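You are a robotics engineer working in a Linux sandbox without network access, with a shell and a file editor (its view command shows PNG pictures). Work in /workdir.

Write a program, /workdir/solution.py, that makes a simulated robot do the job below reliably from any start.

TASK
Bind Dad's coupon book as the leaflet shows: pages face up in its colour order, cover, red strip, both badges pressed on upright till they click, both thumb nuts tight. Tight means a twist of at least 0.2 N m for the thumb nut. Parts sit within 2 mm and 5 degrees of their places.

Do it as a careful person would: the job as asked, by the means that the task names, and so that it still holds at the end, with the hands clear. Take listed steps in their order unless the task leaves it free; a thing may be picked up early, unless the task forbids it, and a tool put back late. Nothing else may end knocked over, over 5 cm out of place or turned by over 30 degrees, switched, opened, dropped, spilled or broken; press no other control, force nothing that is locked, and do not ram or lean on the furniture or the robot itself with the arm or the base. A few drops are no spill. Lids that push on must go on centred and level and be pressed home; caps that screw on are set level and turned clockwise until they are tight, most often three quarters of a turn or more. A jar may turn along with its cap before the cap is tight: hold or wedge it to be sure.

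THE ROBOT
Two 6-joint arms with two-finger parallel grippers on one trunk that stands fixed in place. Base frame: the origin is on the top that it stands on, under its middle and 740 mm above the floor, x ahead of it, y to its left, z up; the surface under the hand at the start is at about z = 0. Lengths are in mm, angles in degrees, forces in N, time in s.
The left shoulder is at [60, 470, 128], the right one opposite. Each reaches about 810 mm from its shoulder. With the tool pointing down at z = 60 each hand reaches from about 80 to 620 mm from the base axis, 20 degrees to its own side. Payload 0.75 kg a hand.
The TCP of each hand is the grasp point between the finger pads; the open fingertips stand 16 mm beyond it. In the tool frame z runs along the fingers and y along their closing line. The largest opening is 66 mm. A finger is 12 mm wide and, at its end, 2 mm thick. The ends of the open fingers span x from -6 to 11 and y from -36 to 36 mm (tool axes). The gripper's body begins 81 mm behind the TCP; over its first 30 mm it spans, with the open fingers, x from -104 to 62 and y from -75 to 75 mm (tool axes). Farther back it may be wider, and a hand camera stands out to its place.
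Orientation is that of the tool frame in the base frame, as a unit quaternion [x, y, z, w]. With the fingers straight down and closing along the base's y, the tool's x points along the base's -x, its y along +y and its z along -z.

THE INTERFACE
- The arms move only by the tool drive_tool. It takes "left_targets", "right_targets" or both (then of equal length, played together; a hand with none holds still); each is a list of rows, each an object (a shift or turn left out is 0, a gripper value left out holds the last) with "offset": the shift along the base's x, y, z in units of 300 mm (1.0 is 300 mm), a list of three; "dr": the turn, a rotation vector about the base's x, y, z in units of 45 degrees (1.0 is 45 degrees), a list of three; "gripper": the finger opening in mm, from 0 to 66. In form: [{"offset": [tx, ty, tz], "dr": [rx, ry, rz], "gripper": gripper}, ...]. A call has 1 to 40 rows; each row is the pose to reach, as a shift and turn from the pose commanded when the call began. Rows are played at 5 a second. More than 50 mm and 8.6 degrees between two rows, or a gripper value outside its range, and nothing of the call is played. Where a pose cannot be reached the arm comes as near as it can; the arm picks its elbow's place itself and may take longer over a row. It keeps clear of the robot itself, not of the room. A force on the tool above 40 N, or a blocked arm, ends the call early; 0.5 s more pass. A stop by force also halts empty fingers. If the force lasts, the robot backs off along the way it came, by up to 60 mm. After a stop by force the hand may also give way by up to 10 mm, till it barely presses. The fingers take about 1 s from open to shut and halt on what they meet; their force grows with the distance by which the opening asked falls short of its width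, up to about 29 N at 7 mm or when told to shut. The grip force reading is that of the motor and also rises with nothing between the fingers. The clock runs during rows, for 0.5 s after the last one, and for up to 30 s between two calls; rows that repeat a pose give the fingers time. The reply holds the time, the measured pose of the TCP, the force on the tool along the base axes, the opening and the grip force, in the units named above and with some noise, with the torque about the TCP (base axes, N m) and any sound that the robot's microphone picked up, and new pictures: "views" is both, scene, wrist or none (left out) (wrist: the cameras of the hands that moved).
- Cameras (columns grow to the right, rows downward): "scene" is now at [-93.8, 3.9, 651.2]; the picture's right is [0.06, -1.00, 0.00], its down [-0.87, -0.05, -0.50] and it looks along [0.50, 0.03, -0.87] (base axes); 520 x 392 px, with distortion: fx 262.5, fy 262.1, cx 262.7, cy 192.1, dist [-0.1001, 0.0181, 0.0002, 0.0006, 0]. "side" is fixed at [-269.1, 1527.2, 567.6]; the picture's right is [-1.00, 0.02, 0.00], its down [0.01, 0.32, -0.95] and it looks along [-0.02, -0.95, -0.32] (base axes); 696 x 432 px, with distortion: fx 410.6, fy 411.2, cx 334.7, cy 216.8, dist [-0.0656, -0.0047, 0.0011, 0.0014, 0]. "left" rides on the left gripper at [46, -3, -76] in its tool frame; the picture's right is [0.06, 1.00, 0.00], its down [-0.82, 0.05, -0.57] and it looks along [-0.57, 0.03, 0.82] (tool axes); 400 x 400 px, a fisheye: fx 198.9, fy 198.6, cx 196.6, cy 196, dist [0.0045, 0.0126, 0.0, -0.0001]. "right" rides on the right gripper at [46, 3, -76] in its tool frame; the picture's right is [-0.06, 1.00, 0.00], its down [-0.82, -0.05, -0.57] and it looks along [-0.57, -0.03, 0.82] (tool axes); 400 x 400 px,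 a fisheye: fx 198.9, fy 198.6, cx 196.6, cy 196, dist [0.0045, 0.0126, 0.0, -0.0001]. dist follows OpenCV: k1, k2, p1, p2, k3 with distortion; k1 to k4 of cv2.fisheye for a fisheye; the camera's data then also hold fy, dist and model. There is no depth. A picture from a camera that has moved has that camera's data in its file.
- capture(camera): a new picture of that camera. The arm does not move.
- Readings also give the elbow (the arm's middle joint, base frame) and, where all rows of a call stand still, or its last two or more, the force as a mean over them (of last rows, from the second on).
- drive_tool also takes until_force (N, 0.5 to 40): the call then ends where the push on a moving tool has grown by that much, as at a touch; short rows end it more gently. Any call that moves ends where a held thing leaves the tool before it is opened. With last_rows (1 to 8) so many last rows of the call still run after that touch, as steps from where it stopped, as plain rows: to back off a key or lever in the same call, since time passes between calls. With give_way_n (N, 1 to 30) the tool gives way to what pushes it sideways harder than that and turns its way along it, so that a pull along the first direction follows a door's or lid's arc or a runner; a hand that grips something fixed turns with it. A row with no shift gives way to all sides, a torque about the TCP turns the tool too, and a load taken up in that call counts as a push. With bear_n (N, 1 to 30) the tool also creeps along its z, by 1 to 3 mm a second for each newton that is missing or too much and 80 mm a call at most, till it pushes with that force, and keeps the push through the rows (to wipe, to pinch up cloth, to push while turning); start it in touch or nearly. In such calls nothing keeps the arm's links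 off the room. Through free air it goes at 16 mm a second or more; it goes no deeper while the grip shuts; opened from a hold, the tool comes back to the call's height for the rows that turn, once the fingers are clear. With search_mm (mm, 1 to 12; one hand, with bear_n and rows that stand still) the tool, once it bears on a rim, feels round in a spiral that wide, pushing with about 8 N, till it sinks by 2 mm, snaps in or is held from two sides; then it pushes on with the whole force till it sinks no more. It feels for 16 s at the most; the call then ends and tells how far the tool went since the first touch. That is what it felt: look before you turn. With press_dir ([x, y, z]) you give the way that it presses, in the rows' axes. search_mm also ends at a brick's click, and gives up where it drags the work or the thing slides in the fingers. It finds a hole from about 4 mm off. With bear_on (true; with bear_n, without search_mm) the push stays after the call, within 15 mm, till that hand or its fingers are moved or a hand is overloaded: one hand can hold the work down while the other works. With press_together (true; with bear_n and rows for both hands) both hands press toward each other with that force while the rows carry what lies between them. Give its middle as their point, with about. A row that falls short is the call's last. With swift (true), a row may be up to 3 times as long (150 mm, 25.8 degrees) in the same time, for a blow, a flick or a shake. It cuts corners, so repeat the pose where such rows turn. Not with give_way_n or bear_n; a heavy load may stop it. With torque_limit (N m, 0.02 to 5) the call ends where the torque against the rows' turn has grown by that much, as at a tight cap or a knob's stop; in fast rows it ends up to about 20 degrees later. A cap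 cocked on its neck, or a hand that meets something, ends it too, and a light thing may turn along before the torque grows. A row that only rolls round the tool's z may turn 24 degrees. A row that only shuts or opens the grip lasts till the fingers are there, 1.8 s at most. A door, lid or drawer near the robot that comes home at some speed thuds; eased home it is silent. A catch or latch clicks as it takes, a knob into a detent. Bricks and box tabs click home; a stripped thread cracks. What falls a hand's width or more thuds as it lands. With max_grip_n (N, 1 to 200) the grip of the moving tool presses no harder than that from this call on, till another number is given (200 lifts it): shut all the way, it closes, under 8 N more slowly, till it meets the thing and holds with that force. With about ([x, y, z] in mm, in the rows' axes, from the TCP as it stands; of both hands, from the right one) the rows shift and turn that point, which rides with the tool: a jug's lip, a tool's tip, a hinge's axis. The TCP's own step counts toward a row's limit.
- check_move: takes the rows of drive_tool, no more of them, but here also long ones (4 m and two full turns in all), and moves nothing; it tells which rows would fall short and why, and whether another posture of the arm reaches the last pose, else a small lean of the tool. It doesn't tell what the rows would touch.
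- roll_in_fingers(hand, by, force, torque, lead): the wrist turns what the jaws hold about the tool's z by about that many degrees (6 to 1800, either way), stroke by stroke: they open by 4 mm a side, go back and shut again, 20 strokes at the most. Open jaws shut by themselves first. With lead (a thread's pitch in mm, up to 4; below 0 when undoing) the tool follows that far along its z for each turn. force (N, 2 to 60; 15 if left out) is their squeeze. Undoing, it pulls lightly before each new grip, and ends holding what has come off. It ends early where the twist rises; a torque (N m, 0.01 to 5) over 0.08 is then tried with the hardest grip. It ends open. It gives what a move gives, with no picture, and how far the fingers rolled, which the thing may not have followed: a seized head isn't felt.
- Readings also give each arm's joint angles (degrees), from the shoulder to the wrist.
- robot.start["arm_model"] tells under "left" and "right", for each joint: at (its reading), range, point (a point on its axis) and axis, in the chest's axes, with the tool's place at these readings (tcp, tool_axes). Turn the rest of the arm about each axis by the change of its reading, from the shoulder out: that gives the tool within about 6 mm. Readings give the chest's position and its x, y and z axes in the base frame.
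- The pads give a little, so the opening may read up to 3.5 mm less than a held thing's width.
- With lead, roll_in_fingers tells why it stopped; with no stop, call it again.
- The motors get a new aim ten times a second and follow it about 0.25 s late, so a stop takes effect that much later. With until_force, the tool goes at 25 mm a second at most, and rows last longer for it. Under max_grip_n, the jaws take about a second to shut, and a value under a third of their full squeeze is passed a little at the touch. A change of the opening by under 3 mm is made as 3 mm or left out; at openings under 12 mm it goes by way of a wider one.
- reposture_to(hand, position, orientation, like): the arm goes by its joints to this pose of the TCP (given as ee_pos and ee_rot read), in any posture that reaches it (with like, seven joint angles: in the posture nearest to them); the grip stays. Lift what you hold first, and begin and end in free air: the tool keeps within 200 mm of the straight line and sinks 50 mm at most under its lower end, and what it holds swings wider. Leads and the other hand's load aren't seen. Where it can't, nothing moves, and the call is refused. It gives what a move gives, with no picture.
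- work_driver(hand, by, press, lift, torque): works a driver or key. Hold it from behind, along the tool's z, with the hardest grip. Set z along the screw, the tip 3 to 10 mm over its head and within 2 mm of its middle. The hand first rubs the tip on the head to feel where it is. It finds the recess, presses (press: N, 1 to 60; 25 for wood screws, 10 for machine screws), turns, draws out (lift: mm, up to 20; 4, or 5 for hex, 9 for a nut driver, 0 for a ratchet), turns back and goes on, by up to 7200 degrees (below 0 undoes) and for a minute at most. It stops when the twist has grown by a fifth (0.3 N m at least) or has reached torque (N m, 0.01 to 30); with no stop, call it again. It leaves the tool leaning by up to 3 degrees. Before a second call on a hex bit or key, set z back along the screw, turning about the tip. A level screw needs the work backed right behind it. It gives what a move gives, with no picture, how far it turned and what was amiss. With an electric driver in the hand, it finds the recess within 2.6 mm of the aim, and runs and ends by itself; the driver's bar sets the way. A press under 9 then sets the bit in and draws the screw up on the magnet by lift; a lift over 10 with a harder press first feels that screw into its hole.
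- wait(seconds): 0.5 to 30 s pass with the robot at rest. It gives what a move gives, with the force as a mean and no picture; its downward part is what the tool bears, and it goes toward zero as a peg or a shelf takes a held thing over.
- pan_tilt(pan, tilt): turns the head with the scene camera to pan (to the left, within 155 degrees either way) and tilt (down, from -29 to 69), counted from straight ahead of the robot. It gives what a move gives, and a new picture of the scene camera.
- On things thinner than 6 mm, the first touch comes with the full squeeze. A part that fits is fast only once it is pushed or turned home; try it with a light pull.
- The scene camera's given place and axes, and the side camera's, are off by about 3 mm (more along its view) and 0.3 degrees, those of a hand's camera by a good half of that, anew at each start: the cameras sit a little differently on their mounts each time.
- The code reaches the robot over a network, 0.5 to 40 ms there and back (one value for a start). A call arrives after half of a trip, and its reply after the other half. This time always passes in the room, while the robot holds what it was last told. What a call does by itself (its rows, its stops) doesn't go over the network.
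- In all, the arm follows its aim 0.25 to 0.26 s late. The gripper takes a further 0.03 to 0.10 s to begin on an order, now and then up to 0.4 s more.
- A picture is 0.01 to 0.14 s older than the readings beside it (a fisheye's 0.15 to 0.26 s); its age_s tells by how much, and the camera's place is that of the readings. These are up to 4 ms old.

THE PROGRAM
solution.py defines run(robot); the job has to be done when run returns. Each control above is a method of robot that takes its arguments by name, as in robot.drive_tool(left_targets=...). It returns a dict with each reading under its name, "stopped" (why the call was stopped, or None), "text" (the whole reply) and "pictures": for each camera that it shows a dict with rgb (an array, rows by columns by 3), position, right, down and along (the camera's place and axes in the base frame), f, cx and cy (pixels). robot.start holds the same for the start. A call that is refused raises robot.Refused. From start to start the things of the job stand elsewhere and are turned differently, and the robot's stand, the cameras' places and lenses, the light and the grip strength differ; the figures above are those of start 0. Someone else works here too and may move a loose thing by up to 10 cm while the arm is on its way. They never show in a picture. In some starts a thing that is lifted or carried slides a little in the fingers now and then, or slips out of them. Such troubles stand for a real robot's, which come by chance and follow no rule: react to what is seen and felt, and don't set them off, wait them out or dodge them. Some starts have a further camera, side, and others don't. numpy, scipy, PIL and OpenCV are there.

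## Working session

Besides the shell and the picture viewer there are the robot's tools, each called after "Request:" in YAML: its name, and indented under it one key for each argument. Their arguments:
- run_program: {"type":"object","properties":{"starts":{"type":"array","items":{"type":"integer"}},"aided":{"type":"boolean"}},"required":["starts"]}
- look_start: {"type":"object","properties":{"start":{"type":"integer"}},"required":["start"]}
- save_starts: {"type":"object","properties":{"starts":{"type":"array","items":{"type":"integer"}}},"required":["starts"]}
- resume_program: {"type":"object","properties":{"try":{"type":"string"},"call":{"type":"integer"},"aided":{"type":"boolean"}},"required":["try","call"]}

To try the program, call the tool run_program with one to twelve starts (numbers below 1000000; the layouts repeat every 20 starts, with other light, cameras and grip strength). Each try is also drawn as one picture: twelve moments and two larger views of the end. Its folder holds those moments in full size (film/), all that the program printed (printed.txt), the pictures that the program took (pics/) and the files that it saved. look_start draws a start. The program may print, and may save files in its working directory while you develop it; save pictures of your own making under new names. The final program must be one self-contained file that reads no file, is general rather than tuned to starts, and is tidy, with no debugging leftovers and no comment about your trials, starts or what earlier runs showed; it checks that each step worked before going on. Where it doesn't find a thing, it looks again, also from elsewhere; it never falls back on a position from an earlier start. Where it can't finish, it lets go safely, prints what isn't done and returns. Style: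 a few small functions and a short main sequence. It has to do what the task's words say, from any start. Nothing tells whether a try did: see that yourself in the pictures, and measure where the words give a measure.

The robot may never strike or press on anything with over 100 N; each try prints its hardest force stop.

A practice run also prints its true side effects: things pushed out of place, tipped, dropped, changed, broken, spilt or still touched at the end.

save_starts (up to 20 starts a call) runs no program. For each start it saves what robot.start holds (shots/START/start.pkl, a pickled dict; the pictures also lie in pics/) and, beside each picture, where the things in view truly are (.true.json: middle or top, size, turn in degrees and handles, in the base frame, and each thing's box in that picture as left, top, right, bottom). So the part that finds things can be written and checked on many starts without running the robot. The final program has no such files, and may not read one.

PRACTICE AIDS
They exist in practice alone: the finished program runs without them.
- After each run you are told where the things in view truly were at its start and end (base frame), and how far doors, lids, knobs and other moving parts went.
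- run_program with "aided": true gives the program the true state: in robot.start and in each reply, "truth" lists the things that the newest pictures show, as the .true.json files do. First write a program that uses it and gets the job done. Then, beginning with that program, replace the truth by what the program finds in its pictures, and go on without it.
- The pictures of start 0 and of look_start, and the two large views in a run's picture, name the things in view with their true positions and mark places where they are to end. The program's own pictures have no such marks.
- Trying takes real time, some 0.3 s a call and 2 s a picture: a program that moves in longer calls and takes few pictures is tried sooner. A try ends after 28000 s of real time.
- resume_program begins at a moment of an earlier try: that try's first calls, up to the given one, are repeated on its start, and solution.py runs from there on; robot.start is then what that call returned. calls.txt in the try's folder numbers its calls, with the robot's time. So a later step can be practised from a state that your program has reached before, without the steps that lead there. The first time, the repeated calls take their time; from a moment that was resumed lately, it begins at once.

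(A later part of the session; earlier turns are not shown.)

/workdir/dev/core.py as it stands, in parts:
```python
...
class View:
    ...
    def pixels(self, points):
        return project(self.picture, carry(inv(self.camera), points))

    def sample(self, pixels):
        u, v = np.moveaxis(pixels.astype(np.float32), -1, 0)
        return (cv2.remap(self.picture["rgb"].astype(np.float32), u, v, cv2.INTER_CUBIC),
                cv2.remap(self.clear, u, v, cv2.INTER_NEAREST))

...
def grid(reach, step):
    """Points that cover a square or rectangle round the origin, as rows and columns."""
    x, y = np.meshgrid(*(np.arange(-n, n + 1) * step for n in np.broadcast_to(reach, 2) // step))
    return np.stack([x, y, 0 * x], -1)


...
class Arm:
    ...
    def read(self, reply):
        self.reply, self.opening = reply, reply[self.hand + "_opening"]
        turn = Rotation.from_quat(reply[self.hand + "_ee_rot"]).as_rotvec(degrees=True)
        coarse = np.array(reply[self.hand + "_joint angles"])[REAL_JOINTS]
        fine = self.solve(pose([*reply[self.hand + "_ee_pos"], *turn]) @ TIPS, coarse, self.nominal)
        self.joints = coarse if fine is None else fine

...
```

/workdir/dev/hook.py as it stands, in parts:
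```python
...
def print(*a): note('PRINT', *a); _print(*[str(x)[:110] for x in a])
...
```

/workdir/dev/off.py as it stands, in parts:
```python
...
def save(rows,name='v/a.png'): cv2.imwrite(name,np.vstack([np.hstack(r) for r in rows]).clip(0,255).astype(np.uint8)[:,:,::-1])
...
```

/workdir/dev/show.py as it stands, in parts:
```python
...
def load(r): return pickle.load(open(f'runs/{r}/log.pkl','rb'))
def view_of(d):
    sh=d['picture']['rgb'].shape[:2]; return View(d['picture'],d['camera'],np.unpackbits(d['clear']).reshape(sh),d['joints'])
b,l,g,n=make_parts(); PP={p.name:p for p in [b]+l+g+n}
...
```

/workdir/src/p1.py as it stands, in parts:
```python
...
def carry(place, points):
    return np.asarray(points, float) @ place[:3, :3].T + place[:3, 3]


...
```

```bash
cd /workdir && ls runs | tail -30; ls runs/$(ls runs | tail -1); df -h . | tail -1; nproc; cat dev/t24.py dev/tt.py dev/leafstat.py dev/show.py dev/resume.py
```

```text
014_start3
015_start3
016_start3
017_start3
018_start3
019_start3
020_start3
021_start3
022_start3
023_start3
024_start5
024_start8
025_start10
025_start5
025_start8
025_start9
026_start9
027_start9
028_start20
028_start21
028_start22
028_start23
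028_start24
028_start25
028_start26
028_start27
028_start28
028_start30
028_start31
028_start32
calls.txt
check.pkl
film
film.png
log.pkl
notes.txt
pics
printed.txt
solution.py
/dev/vda        252G  4.5G   77G   6% /
2
import pickle,sys; sys.path.insert(0,'dev')
from core import *
np.set_printoptions(precision=2,suppress=True,linewidth=200)
b,l,ba,nu=make_parts(); P={p.name:p for p in [b,*l,*ba,*nu]}
for run in sys.argv[1:]:
    S,L,F=pickle.load(open(f'runs/{run}/log.pkl','rb'))
    probes={int(x.split()[0]):x.strip() for x in open(f'runs/{run}/notes.txt') if 'PROBE' in x and 'nut' in x}
    for c,v,name,guess,spread,out in F:
        if name=='strip': strip=out[1]
        if c in probes and 'nut' in name:
            view=View(v['picture'],v['camera'],np.unpackbits(v['clear']).reshape(400,400),v['joints'])
            P[name].place=out[1]; view.hide(P[name].corners(1))
            s,p=refine(view,P['strip'],level(strip),np.array([2,2,.3,.3,.3,1]))
            print(probes[c],round(s,2),gap(p,strip),[gap(p@at(x),strip@at(x))[:2] for x in (-45,45)])
# tt.py RUN first last names...: readings and truth (names: regex)
import pickle,sys,re
S,L,M=pickle.load(open(f'runs/{sys.argv[1]}/log.pkl','rb'))
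f=lambda v:' '.join(f'{x:g}' for x in v)
for i in range(int(sys.argv[2]),int(sys.argv[3])+1):
    n,kw,r=L[i-1]; h='left' if 'left_targets' in kw else 'right'
    print(i,h[0],'R'*('torque_limit' in kw),f(r[h+'_ee_pos']),'F',f(r[h+'_ft_force']),'T',r[h+'_torque'][2],'o',r[h+'_opening'],'w',r[h+'_joint angles'][6],*['| '+t['name'][:6]+' '+f([*t['centre'],t['yaw'],t['tilt']]) for t in r.get('truth',[]) if any(re.search(x,t['name']) for x in sys.argv[4:]) and abs(t['centre'][1])<140])
import re,sys,glob,numpy as np
np.set_printoptions(precision=1,suppress=True,linewidth=200)
vec=lambda l:np.array(l[l.index('[')+1:l.index(']')].split(),float)
n=0;tries=[];ok=[];bad=[]
for f in sorted(glob.glob(f'runs/{sys.argv[1]}_start*/notes.txt')):
    for seg in open(f).read().split('CHECKPOINT')[2:10]:
        L=seg.split('\n'); P=[i for i,l in enumerate(L) if 'PROBE' in l]
        if not P: continue
        n+=1; tries.append(len(P)); after=L[P[-1]:]; ok.append(vec(L[P[-1]])[[0,1,2,5]]); bad+=[vec(L[i])[[0,1,2,5]] for i in P[:-1]]
        S=[vec(l) for l in after if 'SEATED' in l]
        if len(S)!=2 or abs(S[0][2])>1.5:
            held=[vec(l) for l in L[:P[-1]] if ' held ' in l][-1]
            sinks=[]
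            for l in after[1:]:
                if 'sink' not in l: break
                sinks.append(' '.join(l.split()[2:]))
            print(f[9:16],after[0].split('[')[0],len(P),'probe',vec(after[0])[:3],'held',held[2:5],sinks,[s[:5] for s in S[:3]])
print(n,np.bincount(tries)); print(np.mean(ok,0),np.std(ok,0)); print(np.array(bad).T)
from off import *
import sys,os
def load(r): return pickle.load(open(f'runs/{r}/log.pkl','rb'))
def view_of(d):
    sh=d['picture']['rgb'].shape[:2]; return View(d['picture'],d['camera'],np.unpackbits(d['clear']).reshape(sh),d['joints'])
b,l,g,n=make_parts(); PP={p.name:p for p in [b]+l+g+n}
if __name__=='__main__':
    S,L,M=load(sys.argv[1]); ims=[]; k=float(os.environ.get('K',1.3))
    for i in map(int,sys.argv[2:]):
        im=None
        while not L[i-1][2]["pictures"]: i+=1
        for m in M:
            if m[0]==i: im=draw(view_of(m[1]),PP[m[2]],m[5][1],k,im)
        if im is None: im=cv2.resize(list(L[i-1][2]['pictures'].values())[0]['rgb'],(round(400*k),)*2)
        im=im[:int(310*k)].copy(); cv2.putText(im,str(i),(5,20),0,.7,(255,255,0)); ims.append(im)
    c=min(len(ims),int(4/k)); ims+=[ims[0]*0]*(-len(ims)%c)
    save([ims[i:i+c] for i in range(0,len(ims),c)])
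# resume.py RUN K [extra]: build a solution.py that goes on from checkpoint K of RUN; prints the call number
import sys,pickle,subprocess
run,k=sys.argv[1],int(sys.argv[2]); c=pickle.load(open(f'runs/{run}/check.pkl','rb'))[k]
subprocess.run(['dev/build.sh',*sys.argv[3:],'dev/hook.py'])
total=int(open(f'runs/{run}/calls.txt').read().split('\n')[-2].split()[0]); own=len(pickle.load(open(f'runs/{run}/log.pkl','rb'))[1])
s=open('solution.py').read()
s=s.replace('''        survey(arms, loose)
        book = Book(loose)
''','''        book = restore(arms, loose)
''').replace("                checkpoint(arms, book)\n","                if part in book.bound: continue\n                checkpoint(arms, book)\n")
s=s.replace("    try: _run(Spy","    for h in ('left', 'right'): robot.start['pictures'].setdefault(h, dict(right=[1,0,0], down=[0,1,0], along=[0,0,1], position=[0,0,0]))\n    try: _run(Spy")
s+=f'''
STATE = {c!r}
def restore(arms, loose):
    for a, d in zip(arms, STATE['arms']):
        for k, v in d.items(): setattr(a, k, np.array(v))
    for p, place in zip(loose, STATE['places']): p.place = np.array(place)
    book = Book(loose); book.site = np.array(STATE['site'])
    for _ in range(STATE['bound']): book.bound.append(loose.pop(0))
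    return book
'''
open('solution.py','w').write(s); print('resume at call',total-own+c['call'])
```

```bash
cd /workdir && cat > dev/t25.py <<'EOF'
import pickle,sys,glob,re,numpy as np
np.set_printoptions(precision=1,suppress=True,linewidth=200)
vec=lambda l:np.array(l[l.index('[')+1:l.index(']')].split(),float)
for d in sorted(glob.glob(f'runs/{sys.argv[1]}_start*')):
    N=open(d+'/notes.txt').read().split('\n')
    if not any('PROBE' in l and ('nut' in l or 'badge' in l) for l in N): continue
    S,L,F=pickle.load(open(d+'/log.pkl','rb')); out=''
    for l in N:
        if not ('nut' in l or 'badge' in l): continue
        if 'gripped' in l: out+=f"\n{d[-2:]} {l.split()[2]} o{l.split('[')[0].split()[-1]} g{vec(l)[2]:.1f}:"
        if ' held ' in l: out+=f" {vec(l)[2]:.1f}"
        if 'PROBE' in l:
            c=int(l.split()[0]); key='nut' if 'nut' in l else l.split()[2]
            T=[t['centre'][2] for t in L[c-1][2]['truth'] if key in t['name'] and abs(t['centre'][1])<140]
            tz=max(T)-(54 if key=='nut' else 37.5) if T else np.nan
            out+=f" [P{vec(l)[2]:.1f} T{tz:.1f}]"
    print(out,end='')
EOF
python3 dev/t25.py 028; python3 - <<'EOF'
import pickle
S,L,F=pickle.load(open('/workdir/runs/028_start21/log.pkl','rb'))
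print(); print(L[-20][2]['text'][:1500])
for n,k,r in L[::-1]:
    if r.get('truth'): print(r['truth'][-3:]); break
EOF
```

```text
clock: 1716.8
left_ee_pos: [301.0, 464.0, 236.8]
left_ee_rot: [-0.006, 1.0, -0.014, -0.022]
left_ft_force: [1.2, -0.5, 2.2]
left_mean force: [1.18, -0.64, 1.58]
left_torque: [0.06, 0.19, -0.02]
left_opening: 0.0
left_grasp_force: 18.5
left_joint angles: [0.1, -20.6, 0.0, 109.4, 1.6, 93.8, 0.8]
left_elbow: [10.1, 469.8, 430.1]
right_ee_pos: [201.3, -57.0, 59.6]
right_ee_rot: [0.872, 0.489, -0.009, 0.019]
right_ft_force: [0.0, 1.0, 5.8]
right_mean force: [0.19, 0.97, 4.33]
right_torque: [-0.29, 0.06, 0.03]
right_opening: 25.0
right_grasp_force: 22.8
right_joint angles: [71.5, 22.7, 0.0, 91.5, -1.0, 68.1, -166.8]
right_elbow: [114.0, -307.9, 382.0]
right joints allow a turn about the tool's z of: [340.0, 0.0]
chest position: [0.1, -0.1, 127.9]
chest axes: [[1.0, 0.0, 0.0], [0.0, 1.0, 0.0], [0.0, 0.0, 1.0]]
head pan, tilt: [0.0, 62.0]
[{'name': 'page tray', 'centre': [335.0, 289.0, 9.0], 'size': [300.0, 290.0, 18.0], 'yaw': -91.0, 'tilt': 0, 'foot_top_z': [0.0, 18.0]}, {'name': 'cover tray', 'centre': [341.0, -274.0, 9.0], 'size': [300.0, 290.0, 18.0], 'yaw': -89.0, 'tilt': 0, 'foot_top_z': [0.0, 18.0]}, {'name': 'red t-shirt', 'centre': [629.0, 410.0, 35.0], 'corners': [[520.0, 478.0, 4.0], [601.0, 310.0, 6.0], [731.0, 346.0, 8.0], [667.0, 495.0, 10.0]], 'top_z': 127.0, 'own_corners': [[548.0, 415.0, 2.0], [624.0, 433.0, 1.0], [645.0, 312.0, 1.0], [568.0, 483.0, 3.0]], 'lies_open': 0.17, 'neck': [721.0, 357.0, 2.0]}]Traceback (most recent call last):
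  File "/workdir/dev/t25.py", line 11, in <module>
    if ' held ' in l: out+=f" {vec(l)[2]:.1f}"
                               ~~~^^^
  File "/workdir/dev/t25.py", line 3, in <lambda>
    vec=lambda l:np.array(l[l.index('[')+1:l.index(']')].split(),float)
                            ~~~~~~~^^^^^
ValueError: substring not found
```

```bash
cd /workdir && sed -i "s/if ' held ' in l: /if ' held ' in l and '[' in l: /" dev/t25.py && python3 dev/t25.py 028
```

```text
21 star o21.1 g5.4: 5.4 5.4 5.5 [P-4.0 T-3.5]
21 heart o21.1 g6.2: 6.5 6.5 6.6 [P-5.4 T-3.5]
21 first o25.0 g4.7: 5.0 5.0 5.2 [P-7.2 T-7.0]
21 first o23.4 g7.2:
21 first o25.0 g7.2:
21 first o25.0 g6.4:
21 first o25.0 g5.7:
21 first o25.0 g7.0:
21 first o24.6 g6.5:
21 first o25.0 g7.0:
21 first o23.8 g7.0:
21 first o23.4 g6.2:
21 first o25.0 g7.0:
21 second o25.0 g5.9: 6.2 6.1 6.2 [P-7.1 T-6.0]
21 second o25.0 g8.0:
21 second o25.0 g8.2:
21 second o25.0 g7.4:
21 second o25.0 g7.3:
21 second o24.6 g6.0:
21 second o25.0 g7.6:
21 second o24.6 g6.2:
21 second o25.0 g7.5:
23 star o20.7 g4.6: 4.7 4.5 4.8 [P-5.5 T-3.5]
23 heart o21.1 g6.2: 6.1 5.7 6.2 [P-4.4 T-3.5]
23 heart o20.4 g5.3: 5.5 5.5 5.5
23 heart o20.4 g4.9: 5.1 5.2 5.1
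23 heart o20.4 g4.7: 4.9 5.4 5.6
23 heart o20.7 g5.3: 5.5 8.8 8.9
26 star o21.0 g5.9: 5.7 5.6 5.8 [P-3.9 T-3.5]
26 star o20.8 g6.4: 6.2 6.1 6.2
26 heart o21.0 g5.5: 5.4 5.4 5.6 [P-5.6 T-4.5]
26 first o23.2 g6.1: 5.8 5.7 7.7 [P0.5 T-1.0] 7.7 7.2 [P-7.5 T-8.0]
26 first o24.6 g6.7:
26 first o24.6 g6.9:
26 first o24.6 g6.4:
26 first o24.6 g6.2:
26 first o24.6 g8.7:
26 first o24.6 g5.5:
26 first o24.6 g5.6:
26 first o24.6 g7.1:
26 second o24.6 g4.8: 4.7 4.7 4.9 [P-8.6 T-8.0]
26 second o23.2 g7.5:
26 second o27.8 g8.1:
26 second o24.4 g5.3: 5.2 5.0 6.0 [P-1.0 T0.0] 5.9 6.0 [P-6.5 T-6.0]
26 second o24.6 g7.1:
26 second o24.4 g7.0:
26 second o24.4 g6.9:
26 second o24.4 g6.4:
26 second o24.6 g7.6:
26 second o24.4 g6.4:
26 second o24.4 g7.8:
26 second o23.6 g6.2:
26 second o23.8 g7.4:
26 second o24.4 g5.5:
27 star o20.9 g3.1: 3.1 3.0 3.4 [P-3.0 T-1.5]
27 heart o20.9 g4.8: 4.7 4.7 5.0 [P-4.5 T-4.5]
27 first o24.8 g5.4: 5.7 5.7 5.8 [P-1.1 T0.0] 5.7 5.8 [P-1.3 T0.0] 5.7 5.9 [P-1.1 T0.0] 5.7 5.9 [P-1.5 T0.0] 5.8 5.9 [P-1.2 T0.0] 5.8 5.8 [P-1.2 T0.0] 5.7 6.0 [P-1.4 T0.0] 5.9 5.9 [P-7.4 T-6.0]
27 first o24.8 g6.9:
27 first o24.8 g8.4:
27 first o24.6 g7.4:
27 first o24.8 g5.9:
27 first o24.8 g7.5:
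27 first o24.8 g7.3:
27 first o24.6 g6.5:
27 first o24.8 g7.3:
27 second o24.6 g5.7: 5.6 8.5 9.7 [P-4.6 T-9.0] 7.4
27 second o24.6 g4.8: 5.0 3.1 2.9
27 second o23.5 g5.0: 4.9 2.1 1.6
27 second o23.7 g6.3: 6.2 6.4 6.0
28 star o21.1 g5.7: 5.6 5.6 5.9 [P-1.9 T-0.5] 5.5 6.0 [P-5.1 T-3.5]
28 heart o21.1 g6.8: 6.9 6.9 7.1 [P-4.5 T-3.5]
28 first o23.3 g4.7: 4.8 4.7 4.8 [P-6.6 T-7.0]
28 first o24.8 g5.9:
28 first o24.8 g6.1:
28 first o24.8 g5.7:
28 first o24.8 g5.8:
28 first o24.8 g5.7:
28 first o24.8 g5.8:
28 first o24.8 g5.8:
28 first o24.4 g8.3:
28 first o24.8 g7.7:
28 first o0.0 g-4.6:
28 first o23.3 g7.1:
28 first o24.4 g6.3:
28 first o0.0 g-7.1:
28 first o20.7 g6.7:
30 star o21.0 g4.8: 4.8 4.6 4.7 [P-4.8 T-4.5]
30 heart o21.0 g5.1: 5.4 5.1 5.6 [P-5.3 T-3.5]
30 first o24.9 g5.6: 5.6 5.1 5.4 [P-7.4 T-6.0]
30 first o24.6 g7.8:
30 first o24.6 g5.6:
30 first o23.1 g6.2:
30 first o24.6 g5.9:
30 first o24.6 g6.6:
30 first o23.1 g7.2:
30 first o24.6 g6.9:
30 first o24.9 g5.9:
30 second o24.6 g4.7: 4.9 4.6 6.1 [P-1.6 T0.0] 5.5 6.4 [P-1.7 T-1.0] 5.5 6.9 [P-1.3 T-1.0] 6.2 7.2 [P-1.5 T-1.0] 6.2 7.6 [P-1.2 T-1.0] 6.7 7.5 [P-0.3 T0.0] 5.0 5.8 [P-6.3 T-6.0]
30 second o24.6 g6.7:
30 second o24.6 g6.5:
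30 second o24.6 g6.5:
30 second o24.6 g6.0:
30 second o24.6 g7.0:
30 second o24.6 g7.0:
30 second o24.6 g6.5:
30 second o24.3 g7.0:
31 star o21.0 g5.8: 5.9 5.9 6.1
31 star o21.0 g6.5: 6.5 6.5 6.9 [P-7.1 T-3.5]
31 heart o20.8 g5.2: 5.3 5.3 5.4 [P-5.4 T-0.5]
31 heart o20.8 g4.6: 4.9 4.8 4.9 [P-2.2 T-0.5]
31 heart o21.4 g5.6: 5.6 5.6 6.2 [P-0.8 T0.5] 6.1 8.8 [P-4.5 T-2.5]
31 heart o21.0 g6.1: 6.7 6.7 6.8 [P-3.1 T-3.5]
31 first o24.8 g5.3: 5.7 5.7 5.7 [P-6.9 T-7.0]
31 first o23.1 g7.2:
31 first o24.6 g6.7:
31 first o24.6 g6.4:
31 first o24.6 g7.4:
31 first o24.6 g6.8:
31 first o24.6 g5.9:
31 first o24.6 g7.2:
31 first o23.2 g7.1:
31 second o24.1 g5.3: 5.5 5.6 6.2 [P-5.8 T-6.0]
31 second o24.6 g5.7:
31 second o24.6 g6.6:
31 second o24.6 g5.6:
31 second o24.6 g6.8:
31 second o24.6 g6.3:
31 second o24.6 g7.0:
31 second o24.4 g7.8:
31 second o24.0 g6.8:
31 second o24.8 g6.7:
31 second o23.6 g7.5:
32 star o20.9 g4.9: 5.0 4.9 5.2 [P-5.2 T-3.5]
32 heart o20.9 g6.2: 6.0 5.0 6.2 [P-3.8 T-3.5]
32 heart o20.9 g6.5: 6.7 6.8 6.8
32 heart o20.8 g5.5: 5.8 5.8 5.9
32 heart o20.9 g4.9: 5.2 5.2 5.2
32 heart o20.9 g5.2: 5.4 5.5 5.2
```

```bash
cd /workdir && grep -n "second" runs/028_start27/notes.txt | head -14 | cut -c1-200; awk '$1>=705 && $1<=727' runs/028_start27/notes.txt | cut -c1-170 | grep -v second; python3 dev/tt.py 028_start27 708 726 nut strip
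```

```text
13:3 scene second thumb nut 0.7 [ 352. -264.   20.    0.    0.    0.]
27:19 scene second thumb nut 0.7 [ 352. -264.   20.    0.    0.    0.]
607:696 ===== second thumb nut right 1527.3
608:698   see second thumb nut 0.59 0.98 [ 294.74 -274.83   21.86    0.      0.     -0.7 ] [-57.26 -10.83   1.86   0.     0.    -0.7 ]
609:700   see second thumb nut 0.86 1.0 [ 295.2  -275.77   18.98   -0.      0.     -1.07] [ 0.46 -0.94 -2.88 -0.    0.   -0.37]
610:700  measured second thumb nut 0.96 [ 294.45 -275.31   21.24] -0.45 [-0.01  0.01]
611:700  SEATED? second thumb nut [ 101.18 -237.85  -27.96    0.      0.    179.86]
612:702   see second thumb nut 0.9 1.0 [ 294.34 -275.42   20.95   -0.      0.01   -4.68] [-0.11 -0.11 -0.29 -0.    0.01 -4.23]
617:708  gripped second thumb nut 24.6 [ 0.41  0.83  5.65 -0.06  0.25 -4.45]
618:709   held second thumb nut 1.0 [ 0.61  0.48  5.61 -0.05  0.25 -4.76]
619:712   held second thumb nut 0.67 [ 0.64  0.66  8.47 -0.05  0.27 -4.77]
630:723   held second thumb nut 0.93 [ 0.65  0.53  9.69  0.01  0.02 -0.01]
631:723  PROBE second thumb nut [ 0.9  -1.26 -4.62  0.05 -0.06 -0.03]
632:726   held second thumb nut 0.67 [0.65 0.49 7.39 0.01 0.02 0.01]
705    settle [ 1.41 -1.26  0.51 -0.22 -0.35  0.17]
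706    settle [ 0.18 -0.19 -0.34 -0.09  0.21 -0.17]
706    sink 14.63 0.34 4.1
712   see strip 0.68 0.83 [244.1  -44.67  35.22  -0.38  -0.06 175.5 ] [ 5.83 -6.96  0.02  0.02  0.   -4.19]
715    settle [-0.42 -2.44 -1.64  0.14  1.07 -0.25]
716    settle [ 0.65  0.98  0.93  0.05 -0.05 -0.01]
717    settle [ 0.27 -0.82 -1.58 -0.04  0.29 -0.02]
718    settle [-0.79  1.36 -1.46 -0.06  0.07 -0.01]
719    settle [ 0.05  0.49  2.52  0.16 -0.06 -0.12]
719    sink 6.48 -2.52 4.2
720    sink 1.75 -0.77 10.4
721    sink 1.66 0.89 13.6
722    sink 1.66 2.55 15.9
726   see strip 0.1 0.07 [256.95 -26.85  35.28  -0.27  -0.16 129.45] [ 12.85  17.82   0.06   0.2    0.02 -46.05]
708 r  293.1 -280.8 30.6 F 1 2.2 3.9 T -0.08 o 24.6 w 44.8 | spine  245 -52 31 -5 0 | thumb  289 -56 41 -101 0
709 r  293.1 -280.9 30.6 F 2.1 1.4 4.3 T -0.05 o 24.6 w 44.8 | spine  245 -52 31 -5 0 | thumb  289 -56 41 -101 0
710 r  295.6 -279.1 57.7 F -0.9 0.4 -8 T 0.04 o 24.6 w 44.4 | spine  245 -52 31 -5 0 | thumb  289 -56 41 -101 0
711 r  240 7.9 69.5 F -4 -11 -0.4 T -0.01 o 23.2 w -16.4 | spine  245 -52 31 -5 0 | thumb  240 9 54 -66 3 | thumb  289 -56 41 -101 0
712 r  240 7.9 69.5 F -4.1 -10.6 0 T 0.02 o 23.2 w -16.4 | spine  245 -52 31 -5 0 | thumb  240 9 54 -66 3 | thumb  289 -56 41 -101 0
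713 r  201.2 -43.4 76.5 F 3.9 12.4 -3.1 T -0.04 o 23.2 w 82.1 | spine  245 -52 31 -5 0 | thumb  204 -46 60 -161 1 | thumb  289 -56 41 -101 0
714 r  201.5 -42.5 69.7 F 0.8 3.2 14.5 T 0.01 o 23.2 w 82.2 | spine  245 -52 31 -5 0 | thumb  204 -45 54 -161 2 | thumb  289 -56 41 -101 0
715 r  199.4 -42.6 69.8 F 1.6 4.9 8.4 T -0.06 o 23.2 w 81.6 | spine  245 -51 31 -5 0 | thumb  202 -45 54 -161 2 | thumb  289 -56 41 -101 0
716 r  198.6 -46.1 67.2 F 0.5 1.8 4 T -0.09 o 23.2 w 81.0 | spine  245 -52 31 -4 0 | thumb  201 -49 51 -161 2 | thumb  290 -56 41 -101 0
717 r  198.9 -44.3 69.7 F -1.3 1 9.9 T -0.08 o 23.2 w 81.3 | spine  245 -52 31 -4 0 | thumb  201 -47 54 -161 2 | thumb  290 -56 41 -101 0
718 r  200 -46.5 69.6 F -1.5 -1.8 9.2 T -0.03 o 23.2 w 80.9 | spine  245 -52 31 -4 0 | thumb  202 -49 54 -161 3 | thumb  290 -56 41 -101 0
719 r  199.2 -45.6 65.6 F -0.7 2.7 4.2 T -0.05 o 23.2 w 80.9 | spine  246 -52 31 -4 0 | thumb  202 -48 50 -161 3 | thumb  291 -56 41 -101 0
720 r  199.9 -46.8 60.9 F -0.9 3.3 10.4 T -0.07 o 23.2 w 80.9 | spine  247 -52 31 -4 0 | thumb  202 -49 45 -161 0 | thumb  292 -55 41 -101 0
721 r  199.9 -46.7 60.8 F 0.5 3.8 13.6 T -0.08 o 23.2 w 80.9 | spine  247 -52 31 -4 0 | thumb  202 -49 45 -161 0 | thumb  292 -55 41 -101 0
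722 r  200 -46.4 60.8 F -0.1 3 15.9 T -0.04 o 23.2 w 80.9 | spine  247 -52 31 -4 0 | thumb  202 -49 45 -161 0 | thumb  292 -55 41 -101 0
723 r  200.1 -46.3 60.8 F 0.1 2.5 14 T -0.04 o 23.2 w 80.9 | spine  247 -51 31 -4 0 | thumb  203 -49 45 -161 0 | thumb  292 -55 41 -101 0
724 r  201.9 -46.9 71.9 F 0.2 0.6 -10 T -0.04 o 23.0 w 80.8 | spine  247 -53 38 -4 5 | thumb  204 -50 56 -161 5 | thumb  293 -56 43 -101 5
725 r  254.6 -3.9 72.8 F -4.1 -8.8 1.4 T -0.03 o 23.2 w -13.6 | spine  263 39 38 78 6 | thumb  255 -4 57 -76 6 | thumb  273 83 43 -18 6
726 r  254.6 -3.8 72.7 F -3.2 -9.3 2.3 T 0.02 o 23.2 w -13.6 | spine  263 39 38 78 6 | thumb  255 -4 57 -76 6 | thumb  273 83 43 -18 6
```

```bash
cd /workdir && cat dev/off.py && cat > dev/t26.py <<'EOF'
from show import *
S,L,M=load('028_start27'); ims=[]
for c in (702,709,712,723):
    for m in M:
        if m[0]==c and 'nut' in m[2]:
            v=view_of(m[1]); pl=m[5][1]
            rgb,_=v.sample(v.pixels(carry(pl,grid(20,1)[:1,:1]*0+np.stack([*np.meshgrid(np.linspace(-20,20,320),np.linspace(20,-20,320)),np.zeros((320,320))],-1))))
            ims.append(rgb.clip(0,255).astype(np.uint8))
save([ims])
# opening against relative yaw
import glob
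rows=[]
for d in ('21','26','27','30','31','28','23','32'):
    S,L,M=load('028_start'+d)
    for l in open(f'runs/028_start{d}/notes.txt'):
        if ' held ' in l and '[' in l and ('nut' in l or 'badge' in l):
            c=int(l.split()[0]); n,kw,r=L[c-1]; h='left' if 'left_targets' in kw else 'right'
            R=Rotation.from_quat(r[h+'_ee_rot']).as_matrix(); hy=np.degrees(np.arctan2(-R[1,0],-R[0,0]))
            T=[t for t in r['truth'] if ('nut' in t['name'] or 'badge' in t['name']) and norm(np.subtract(t['centre'][:2],r[h+'_ee_pos'][:2]))<18]
            if T: rows.append((T[0]['name'][:5],d,r[h+'_opening'],int((T[0]['yaw']-hy)%90)))
for k in ('thumb','star ','heart'): print(k,sorted(set((a,o) for n,d,o,a in rows if n==k)))
EOF
cd /workdir && PYTHONPATH=$PYTHONPATH:dev python3 dev/t26.py
```

```text
from core import *
import pickle,time
np.set_printoptions(precision=2,suppress=True,linewidth=200)
class Fake:
    def __init__(s,start): s.start=start
    def capture(s,camera): return s.next
    def drive_tool(s,**k): return s.next
def setup(s):
    st,L=pickle.load(open(f'runs/004_start{s}/log.pkl','rb'))
    board,leaves,badges,nuts=make_parts(); parts=[board]+leaves+[badges[0],nuts[0],badges[1],nuts[1]]
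    for p,t in zip(parts,st['truth']):
        p.place=at(*t['centre'][:2],t['foot_top_z'][0]+p.thickness,t['yaw'])@at(-6*('page' in p.name))
    rb=Fake(st); out=[]
    for h in('left','right'):
        A=Arm(rb,h); V=[]
        for l in L:
            if l['tag']=='cal' and l['h']==h: rb.next=l['r']; V.append(A.look())
        out.append((A,V))
    return parts,out
def cal(s):
    parts,out=setup(s); E=pickle.load(open('dev/E.pkl','rb'))
    for A,V in out:
        A.errors=E[s,A.hand]
        for v in V: v.camera=A.camera(v.joints)
    return parts,out
def save(rows,name='v/a.png'): cv2.imwrite(name,np.vstack([np.hstack(r) for r in rows]).clip(0,255).astype(np.uint8)[:,:,::-1])
def draw(v,p,T,k=2,im=None):
    if im is None: im=cv2.resize(v.picture['rgb'],None,fx=k,fy=k,interpolation=cv2.INTER_CUBIC)
    e=trace(v,p,T,2); m=e.misses(T)
    for uv,n,d in zip(v.pixels(carry(T,e.points)),e.across,m):
        q=uv if abs(d)>50 else uv-n*d
        cv2.circle(im,tuple(((q+.5)*k).astype(int)),1,(255,0,255) if abs(d)>50 else (0,255,0) if abs(d)<1 else (0,0,255),-1)
    return im
thumb [(1, 24.6), (2, 24.6), (2, 25.0), (3, 24.8), (3, 25.0), (4, 24.8), (4, 24.9), (5, 24.8), (9, 24.6), (10, 24.6), (11, 24.3), (11, 24.6), (14, 24.4), (20, 23.3), (21, 23.3), (21, 23.5), (22, 23.2), (24, 23.2), (26, 23.2), (27, 23.2), (27, 23.5), (27, 23.7), (32, 24.6), (36, 25.0), (60, 23.2), (61, 23.2), (62, 23.0), (62, 23.2), (64, 23.2), (66, 23.1), (66, 23.2), (67, 23.1), (68, 23.1), (69, 23.1), (76, 24.4), (78, 24.0), (79, 24.1), (81, 24.6), (83, 24.6)]
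star  [(0, 21.0), (1, 20.9), (2, 21.1), (3, 21.1), (4, 21.1), (75, 20.7), (87, 20.7), (87, 20.9), (87, 21.0), (87, 21.1), (88, 20.8), (88, 20.9), (88, 21.0), (89, 20.9), (89, 21.0)]
heart [(0, 20.9), (0, 21.0), (1, 20.8), (1, 20.9), (2, 20.8), (2, 20.9), (73, 20.5), (73, 20.6), (73, 20.7), (73, 21.4), (74, 21.4), (77, 20.7), (78, 20.7), (84, 21.0), (85, 21.0), (86, 20.1), (86, 20.4), (86, 20.7), (86, 21.0), (87, 20.4), (87, 20.7), (87, 21.0), (87, 21.1), (88, 20.4), (88, 20.8), (88, 20.9), (88, 21.1), (89, 20.9), (89, 21.0)]
```

View /workdir/v/a.png

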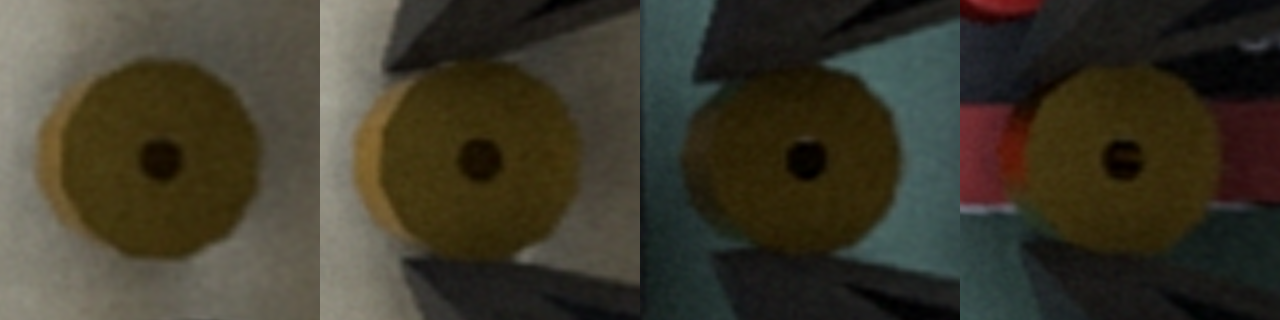

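```bash
cd /workdir && for s in 21 22 23 24 25 26 27 28 30 31 32; do grep -B1 "book has moved" runs/028_start$s/notes.txt | grep see | head -3 | sed "s/^/$s: /" | cut -c1-170; done; grep -A16 "===== second" runs/028_start26/notes.txt | grep -v settle | cut -c1-170 | head -40
```

```text
23: 426   see strip 0.18 0.17 [ 216.11  -27.31   34.15   -0.     -0.   -173.56] [-20.48 -17.69  -0.    -0.     0.     7.38]
23: 450   see strip 0.17 0.2 [261.47 -19.62  51.52  -0.01   0.   168.6 ] [ 23.86 -21.4   -0.    -0.    -0.   -10.43]
23: 474   see strip 0.17 0.27 [261.84 -15.59  54.19  -0.75  13.39 161.24] [ 23.61 -17.61   2.48  -0.3   -2.82 -17.1 ]
24: 69   see back board 0.14 0.35 [ 228.09   23.34    7.67    0.02    0.01 -169.05] [-1.37 13.67  0.02  0.   -0.01 11.21]
24: 92   see back board 0.13 0.23 [ 226.61   26.07    7.65    0.01   -0.02 -165.1 ] [-2.98 16.26  0.04 -0.01 -0.01 15.12]
24: 115   see back board 0.12 0.24 [ 229.01   19.73    7.64    0.02   -0.01 -171.08] [-0.11 10.06 -0.03 -0.01 -0.02  8.97]
26: 426   see strip 0.16 0.1 [ 214.02  -38.25   34.8    -0.     -0.   -172.23] [-21.77 -20.17  -0.    -0.     0.     7.95]
27: 726   see strip 0.1 0.07 [256.95 -26.85  35.28  -0.27  -0.16 129.45] [ 12.85  17.82   0.06   0.2    0.02 -46.05]
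27: 851   see strip 0.19 0.2 [ 314.21 -169.28   42.63   -5.75   -6.69 -134.81] [ 22.26  11.42  -2.16  -0.78  -2.37 -20.57]
27: 875   see strip 0.23 0.2 [ 315.97 -171.19   42.86   -4.04   -7.09 -138.12] [ 22.36   9.94  -1.47  -0.31  -2.03 -18.51]
31: 401   see strip 0.58 0.6 [241.85 -17.93  35.22  -0.03   0.   178.56] [ 0.71  0.85  0.21 -0.   -0.02 -1.08]
31: 925   see star badge 0.23 0.3 [ 287.75  -31.19   32.11    0.11    0.03 -133.13] [-20.6  -21.62  -5.16   0.07  -0.06 -28.11]
32: 488   see strip 0.19 0.07 [258.04 -30.39  34.07  -0.     0.   177.02] [ 20.69 -20.04   0.    -0.    -0.    -2.94]
32: 512   see strip 0.18 0.07 [257.75 -25.89  33.85  -0.     0.   176.66] [ 20.96 -15.86  -0.    -0.    -0.    -3.9 ]
32: 536   see strip 0.17 0.1 [255.57 -27.69  34.14  -0.02   0.   163.92] [ 18.72 -17.7   -0.01  -0.    -0.01 -16.71]
628 ===== second thumb nut right 1340.9
630   see second thumb nut 0.85 0.96 [ 350.51 -165.82   19.21    0.      0.     -0.36] [-2.49  0.18 -0.79  0.    0.   -0.36]
632   see second thumb nut 0.88 1.0 [ 351.39 -165.68   19.05   -0.      0.     -0.66] [ 0.88  0.15 -0.16 -0.    0.   -0.3 ]
632  measured second thumb nut 0.98 [ 350.61 -165.85   21.12] -7.45 [0. 0.]
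632  SEATED? second thumb nut [ 166.99 -148.72  -26.42    0.      0.    174.07]
634   see second thumb nut 0.92 1.0 [ 351.13 -166.08   20.6     0.      0.01   -5.84] [ 0.52 -0.24 -0.52  0.    0.01  1.61]
638    sink 14.85 0.33 4.7
640  gripped second thumb nut 24.6 [ 0.27  1.07  4.8   0.   -0.04  1.37]
641   held second thumb nut 1.0 [ 0.8   0.09  4.7   0.01 -0.03  1.38]
644   held second thumb nut 1.0 [ 0.8   0.15  4.69  0.01 -0.02  1.39]
644   see strip 0.67 0.62 [218.59 -24.2   33.54  -0.05  -0.02 174.38] [-10.02  -5.88  -0.     0.    -0.    -4.09]
--
685 ===== second thumb nut right 1469.0
687   see strip 0.54 0.58 [243.09 -36.88  33.01   0.22   0.13 170.08] [ 24.5  -12.69  -0.53  -0.08   0.15  -4.3 ]
689   see strip 0.52 0.55 [176.41 -19.92  79.6   -0.42  -0.3  170.19] [-42.18   4.27  46.05   0.19  -0.29  -4.19]
691   see strip 0.52 0.86 [255.7  -39.05  33.39  -0.16   0.39 169.79] [ 37.11 -14.86  -0.16  -0.27  -0.09  -4.59]
693   see strip 0.51 0.86 [233.1  -34.85  33.33  -0.82  -0.17 169.84] [-22.59   4.2   -0.06   0.07  -0.56   0.05]
693  measured strip 0.76 [232.61 -35.37  35.24] 169.89 [-2.42 -0.4 ]
693   facing [[125.49, 123.95], [21.86, 20.22]]
695   see second thumb nut 0.8 1.0 [176.44 -20.49  48.14   0.    -0.    -1.61] [-1.35  3.02  1.8   0.   -0.   -1.01]
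697   see second thumb nut 0.86 0.93 [176.52 -20.78  47.95  -0.    -0.    -2.67] [ 0.08 -0.29 -0.19 -0.   -0.   -1.06]
697  measured second thumb nut 0.97 [176.41 -20.64  48.44] -3.41 [-0. -0.]
697  SEATED? second thumb nut [ -11.89    6.83   -0.8    -0.     -0.   -173.3 ]
699   see second thumb nut 0.89 0.96 [176.71 -20.77  48.2    0.     0.    -6.3 ] [ 0.3  -0.14 -0.24  0.    0.   -2.89]
702    sink 14.79 0.54 4.1
704  gripped second thumb nut 24.4 [-0.35  0.94  5.26 -0.    0.3  -2.81]
705   held second thumb nut 0.97 [-0.86  0.11  5.17 -0.01  0.31 -3.48]
--
834 ===== second thumb nut right 1808.3
836   see strip 0.51 0.79 [231.31 -61.03  33.3    0.82   0.68 155.25] [  0.2  -26.08  -1.43  -0.44   0.63 -15.03]
838   see strip 0.49 0.74 [230.51 -60.91  33.75  -2.2   -0.06 154.55] [-0.8   0.12  0.45 -0.3  -1.56 -0.68]
838  measured strip 0.74 [230.96 -61.12  32.99] 154.87 [-0.2  -0.41]
838   facing [[102.28, 132.22], [82.75, 25.86]]
840   see second thumb nut 0.76 1.0 [190.01 -43.53  48.1   -0.    -0.    -0.32] [-1.71 -1.22  1.27 -0.   -0.   -0.32]
842   see second thumb nut 0.71 0.95 [190.15 -43.47  47.71   0.     0.    -0.65] [ 0.15  0.06 -0.39  0.    0.   -0.33]
842  measured second thumb nut 0.98 [190.02 -43.5   48.09] -0.27 [-0.01  0.  ]
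842  SEATED? second thumb nut [  -0.21   -1.49    1.1    -0.     -0.   -155.13]
842  SEATED? second thumb nut [  -0.21   -1.49    1.1    -0.     -0.   -155.13]
844   see second thumb nut 0.58 0.89 [190.73 -43.11  47.68   0.01   0.    -0.59] [ 0.72  0.39 -0.41  0.01  0.   -0.32]
847    sink 15.57 0.16 3.2
```

```bash
cd /workdir && python3 dev/leafstat.py 028 | cut -c1-260; for s in 22 25; do grep -n "SEATED\|PRINT\|PROBE" runs/028_start$s/notes.txt | tail -n +1 | awk -F: '{print $2}' | tail -22 | head -12 | cut -c1-120; done
```

```text
start22 257  PROBE white page  2 probe [-0.6  0.3 -7.5] held [4.  0.6 1.7] ['14.11 0.22 3.0', '4.31 4.42 7.5', '2.6 7.02 14.2'] [array([ 0. , -0.5,  6.1, -0. ,  5.5]), array([ 0.5, -1.4,  6. ,  0.1,  5.5]), array([ 0.5, -1.7,  6.1,  0. ,  5.5])]
start25 293  PROBE white page  1 probe [  1.   -0.6 -10. ] held [  5.1   2.1 -11.9] ['10.4 4.57 14.1', '10.02 14.6 24.4'] [array([ 1.2, -1.6, 13.8, -2.4, 10.7]), array([ 0.9, -2.5, 13.4, -4.5,  9.2]), array([ 1.5, -3.9, 14.3, -0.3, 11.9])]
start26 319  PROBE strip  1 probe [ 1.1 -0.6 -8.5] held [ 9.1 -1.  -0.6] ['3.88 0.82 3.5'] [array([ 1.2, -0.2,  4.5,  0. ,  0. ]), array([ 1. , -0.3,  4.3,  0. ,  0. ]), array([ 1.3, -0.2,  4.3,  0. ,  0. ])]
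start27 270  PROBE white page  1 probe [-0.1  0.2 -7.3] held [ 9.2  0.1 -0.1] ['9.03 -0.05 3.6', '2.63 2.58 7.7', '2.42 5.0 12.3'] [array([  0.8,  -0.3,   6.3, -12.7,  -0. ]), array([  0.5,  -0.5,   5.8, -12.6,   0. ]), array([ 0.4, -0.5, -0. ,  0. ,  0. ])]
start27 360  PROBE strip  1 probe [ 0.2 -0.1 -7.1] held [6.7 0.1 0.4] ['7.76 1.84 4.9'] [array([ 0.9, -0. ,  4.8,  0. ,  0. ]), array([-1.1, -0.7,  0.4,  0. ,  0. ]), array([-1.1, -0.7,  0.4,  0. ,  0. ])]
start28 299  PROBE cover  1 probe [ 1.  -0.1 -6.5] held [9.3 0.  0.6] ['6.66 0.56 4.2'] [array([ 1.8, -0.5,  4. , -0.1,  4.3]), array([ 1.2, -0.3, -1.1,  0. ,  0. ]), array([ 1.2, -0.3, -1.1,  0. ,  0. ])]
start30 77  PROBE red page  1 probe [ 0.1 -0.1 -6.8] held [9.5 1.1 0.4] ['24.14 0.86 4.1', '16.96 7.68 14.3'] [array([  0.8,  -1.9,  12.7, -21.7,   0.1]), array([ 0.8, -1.4,  0.5,  0. ,  0. ]), array([ 0.8, -1.4,  0.5,  0. ,  0. ])]
start30 333  PROBE strip  1 probe [ 0.2 -0.1 -8.1] held [10.6  0.7 -0.1] ['2.8 1.59 3.5'] [array([ 0.5, -0.2,  5.1,  0. ,  0. ]), array([-1.2,  0. ,  0.7,  0. ,  0. ]), array([-1.2,  0. ,  0.7,  0. ,  0. ])]
start31 329  PROBE strip  1 probe [-0.1  0.4 -7.3] held [ 9.3 -0.5 -0.2] ['4.97 0.17 3.8'] [array([-0.3, -0.1,  3.8, -1.1, -1.6]), array([ 0.1, -0.1,  3.8, -4.2, -1.3]), array([ 0.1, -0.2,  4. ,  0. ,  0. ])]
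76 [ 0 65  9  1  1]
[ 0.2  0.1 -7.5 -0. ] [0.5 0.6 1.4 0.2]
[[-0.   0.3  0.6  0.2  0.   1.1  0.5  0.3  0.3  0.6 -0.2  1.1  0.2  0.1]
 [-1.2 -1.8 -2.3 -1.6 -1.6 -2.5 -1.4 -2.   0.8  1.4  0.9  1.7  0.9  0.7]
 [-0.7 -0.7 -0.7 -1.2 -1.2 -1.1 -0.6 -1.5 -0.2 -0.7 -0.9 -0.3 -0.8 -0.6]
 [-0.4 -0.2  0.2 -0.  -0.1 -0.1 -0.2 -0.2  0.1 -0.4 -0.3 -0.3  0.  -0.1]]
148  SEATED? yellow page [ 0.41  0.03 -0.17  0.    0.   -0.24]
148  SEATED? yellow page [ 0.41  0.03 -0.17  0.    0.   -0.24]
157  SEATED? green page [ 26.4  367.46   1.14   0.     0.    91.05]
178  PROBE green page [-0.03  0.8  -8.3  -0.27 -0.08 -0.11]
185  SEATED? green page [ 0.49  0.88 -0.02  0.    0.    0.05]
185  SEATED? green page [ 0.49  0.88 -0.02  0.    0.    0.05]
194  SEATED? blue page [  18.88 -328.76   -1.21    0.      0.     91.9 ]
212  PROBE blue page [-0.11 -0.91 -7.34  0.09 -0.53 -0.17]
219  SEATED? blue page [ 0.08 -0.59  0.03  0.    0.   -0.06]
219  SEATED? blue page [ 0.08 -0.59  0.03  0.    0.   -0.06]
228  SEATED? white page [205.29 367.1   -4.86   0.     0.    91.1 ]
246  PROBE white page [ 0.31 -1.82 -0.66 -0.13 -0.25 -0.25]
167  SEATED? green page [ 28.99 301.81  -2.22   0.     0.    92.69]
184  PROBE green page [ 0.63 -2.32 -0.67 -0.98  0.07  0.16]
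193  PROBE green page [ 0.19 -1.63 -1.16 -0.31  0.02 -0.03]
202  PROBE green page [ 0.01 -1.58 -1.23 -0.34 -0.25 -0.07]
212  PROBE green page [-0.72  0.21 -7.7   0.06 -0.32  0.09]
220  SEATED? green page [ 1.11 -2.44  0.    0.    0.   -0.55]
220  SEATED? green page [ 1.11 -2.44  0.    0.    0.   -0.55]
229  SEATED? blue page [  36.16 -397.04   -1.98    0.      0.     90.92]
249  PROBE blue page [-0.07 -0.07 -7.18  0.05 -0.1   0.04]
258  SEATED? blue page [-0.44  2.13 -0.09  0.    0.   -1.57]
258  SEATED? blue page [-0.44  2.13 -0.09  0.    0.   -1.57]
267  SEATED? white page [211.69 308.26  -6.5    0.     0.    95.01]
```

```bash
cd /workdir && python3 dev/tt.py 028_start22 256 285 white board blue | awk 'NR<12 || NR%4==0' | cut -c1-200; echo; python3 dev/tt.py 028_start25 291 312 white board | awk 'NR<9 || NR%4==0'| cut -c1-200; echo; python3 dev/tt.py 028_start30 76 86 'red.*page' board | cut -c1-200; grep SEATED runs/028_start22/notes.txt | grep white | head -4 | cut -c1-20;  grep SEATED runs/028_start25/notes.txt | grep white | head -4 | cut -c1-20
```

```text
256 l  239.4 -2 54.7 F 0.7 -1.5 3.4 T 0.05 o 56.8 w -113.4 | book b 236 2 23 179 0
257 l  239.4 -2 54.7 F 0.5 -1.5 3 T 0.03 o 56.8 w -113.4 | book b 236 2 23 179 0
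258 l  239.8 -2.7 44.9 F 0.7 -0.8 7.5 T -0.07 o 56.8 w -113.7 | book b 236 1 23 179 0
259 l  239.9 -3 43.2 F 2.5 -5.2 14.2 T 0.01 o 56.8 w -113.7 | book b 236 1 23 179 0
260 l  240 -3 43.3 F -1.6 2.6 -0.9 T 0.06 o 65.9 w -113.7 | book b 236 1 23 179 0
261 l  241 -4.1 66.3 F 1.5 -3.5 -4.8 T 0.03 o 65.9 w -113.2 | book b 236 1 23 179 0
262 l  240.5 -38.9 98.7 F -5.3 16.2 -3 T -0.03 o 65.9 w -21.0 | book b 236 1 23 179 0
263 l  240.4 -39 98.7 F -5 10.1 -0.8 T 0.03 o 65.9 w -20.9 | book b 236 1 23 179 0
264 l  250 -2.7 100.8 F 6.9 -16.8 -0.4 T 0.0 o 65.9 w 66.5 | book b 236 1 23 179 0
265 l  250.1 -2.7 100.8 F 6.5 -15.8 -0.1 T 0.03 o 65.9 w 66.6 | book b 236 1 23 179 0
266 l  238.4 -20.3 69.9 F 0.9 -1 4 T 0.02 o 0.0 w 67.9 | book b 236 1 23 179 0
267 l  238.8 -21 55.1 F 0.1 -2 3.5 T -0.02 o 0.0 w 68.2 | book b 236 1 23 179 0
271 l  239.3 -20.9 49.9 F 2.5 -5.4 13.4 T -0.01 o 0.0 w 67.8 | book b 236 0 23 179 0
275 l  241.8 -37.9 97.6 F -5.1 15.4 -2.7 T -0.01 o 65.9 w -21.1 | book b 236 0 23 179 0
279 l  239.5 -21.5 69.4 F 1.1 -1.6 3.9 T 0.01 o 0.0 w 67.8 | book b 236 0 23 179 0
283 l  239.5 -22.1 52.3 F -3.7 11 -0.3 T 0.06 o 0.0 w 68.2 | book b 236 0 23 179 0

291 l  221.6 -31.6 50.8 F 1.4 -8 13.1 T -0.01 o 56.8 w -111.6 | book b 219 -29 23 180 0
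292 l  221.7 -31.8 50.8 F 0.9 -6.9 14.5 T -0.01 o 56.8 w -111.6 | book b 219 -29 23 180 0
293 l  221.8 -31.9 50.8 F 1.4 -6.9 14.1 T -0.03 o 56.8 w -111.6 | book b 219 -30 23 180 0
294 l  222 -32.3 50.5 F -2.2 -1 24.4 T 0.06 o 56.8 w -111.5 | book b 219 -30 23 180 0
295 l  222.3 -33.3 50.5 F 3.3 -9.7 1.6 T -0.01 o 66.0 w -111.5 | book b 219 -30 23 180 0
296 l  225.1 -30.3 63.3 F -0.5 0.3 -6 T 0.02 o 66.0 w -111.5 | book b 219 -30 23 180 0
297 l  221.3 -59.2 94.1 F -6 18.8 -3.1 T 0.02 o 66.0 w -20.2 | book b 219 -30 23 180 0
298 l  221.3 -59.2 94.1 F -5.3 18.6 -2.8 T 0.03 o 66.0 w -20.2 | book b 219 -30 23 180 0
302 l  221.9 -50.3 62.9 F 1.3 -2.4 3.8 T 0.0 o 0.0 w 68.8 | book b 219 -30 23 180 0
306 l  221.9 -50.7 59 F -0.8 2.6 8.7 T 0.0 o 0.0 w 68.2 | book b 220 -31 23 180 0
310 l  220.2 -60.5 96.9 F 1.3 -5.2 2.2 T 0.01 o 66.0 w -20.3 | book b 220 -31 23 180 0

76 l  231.5 9.9 44.9 F 0 -1 3.8 T 0.05 o 56.7 w -106.3 | book b 228 18 23 180 0
77 l  231.5 9.9 44.9 F 0.5 -1.3 4.1 T 0.05 o 56.7 w -106.3 | book b 228 18 23 180 0
78 l  231.8 8.4 37.8 F -0.2 -3.5 14.3 T -0.01 o 56.7 w -106.2 | book b 228 17 24 180 1
79 l  231.2 10.5 30.7 F -0.3 -1.3 3.5 T 0.04 o 66.0 w -106.2 | book b 228 17 23 180 0
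80 l  232.9 8.4 59.9 F 0.6 -2.9 -6.1 T 0.0 o 66.0 w -106.4 | book b 228 17 23 180 0
81 l  232.8 -25.4 77.7 F 1 -1.5 4.2 T -0.02 o 66.0 w -14.5 | book b 228 17 23 180 0
82 l  232.8 -25.4 77.7 F 0.5 -1.3 4 T -0.03 o 66.0 w -14.5 | book b 228 17 23 180 0
83 l  241.2 9.4 75 F 3.7 -10.4 0.5 T 0.02 o 66.0 w 73.1 | book b 228 17 23 180 0
84 l  241.2 9.5 75 F 4.4 -12 0.3 T 0.02 o 66.0 w 73.1 | book b 228 17 23 180 0
85 l  213.2 -13.2 85.9 F -2.9 12.6 -0.5 T 0.03 o 66.0 w -58.7 | book b 228 17 23 180 0
86 l  212.9 -13.3 85.8 F -2.5 5.1 1.2 T -0.02 o 66.0 w -58.7 | book b 228 17 23 180 0
228  SEATED? white p
265  SEATED? white p
278  SEATED? white p
292  SEATED? white p
267  SEATED? white p
300  SEATED? white p
312  SEATED? white p
324  SEATED? white p
```

```bash
cd /workdir && awk '$1>=275 && $1<=300' runs/028_start25/notes.txt | grep -v settle | cut -c1-170; cd /workdir; PYTHONPATH=$PYTHONPATH:dev python3 dev/show.py 028_start25 293 298 300 && cp v/a.png v/b.png;  PYTHONPATH=$PYTHONPATH:dev python3 dev/show.py 028_start22 257 263 265; python3 -c "
import cv2,numpy as np; cv2.imwrite('v/a.png',np.vstack([cv2.imread('v/b.png'),cv2.imread('v/a.png')]))"
```

```text
276  gripped white page 56.8 [0.31 0.17 8.54 0.03 0.15 0.1 ]
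279   held white page 0.95 [ 0.4   0.04  9.16  0.07 -0.15  0.12]
279   see blue page 0.33 0.94 [231.29 -25.73  25.     0.04   0.08 178.07] [-0.17 -0.32 -0.11 -0.05  0.02 -0.06]
289    sink 7.67 -1.33 6.2
290    sink 2.78 1.45 7.6
291    sink 1.56 3.02 13.1
292    sink 1.56 4.57 14.5
293   held white page 0.98 [  0.22   0.04   5.12   2.11 -11.88  -0.13]
293  PROBE white page [ 1.04 -0.63 -9.98 -1.77 11.62 -0.6 ]
293    sink 10.4 4.57 14.1
294    sink 10.02 14.6 24.4
298   see white page 0.51 0.73 [227.55 -26.59  36.04   0.08   7.56 176.31] [-3.74 -0.86  8.04 -4.91  0.14 -1.6 ]
300   see white page 0.69 0.97 [232.65 -27.19  42.52  17.22   4.1  176.61] [ 5.1  -0.59  6.48 -2.31 11.21  1.01]
300  measured white page 0.78 [232.47 -27.36  41.81] 177.25 [10.53  2.77]
300   facing [[112.93, 99.56], [19.08, 34.19]]
300  SEATED? white page [ 1.18 -1.63 13.82 -2.38 10.69 -0.55]
```

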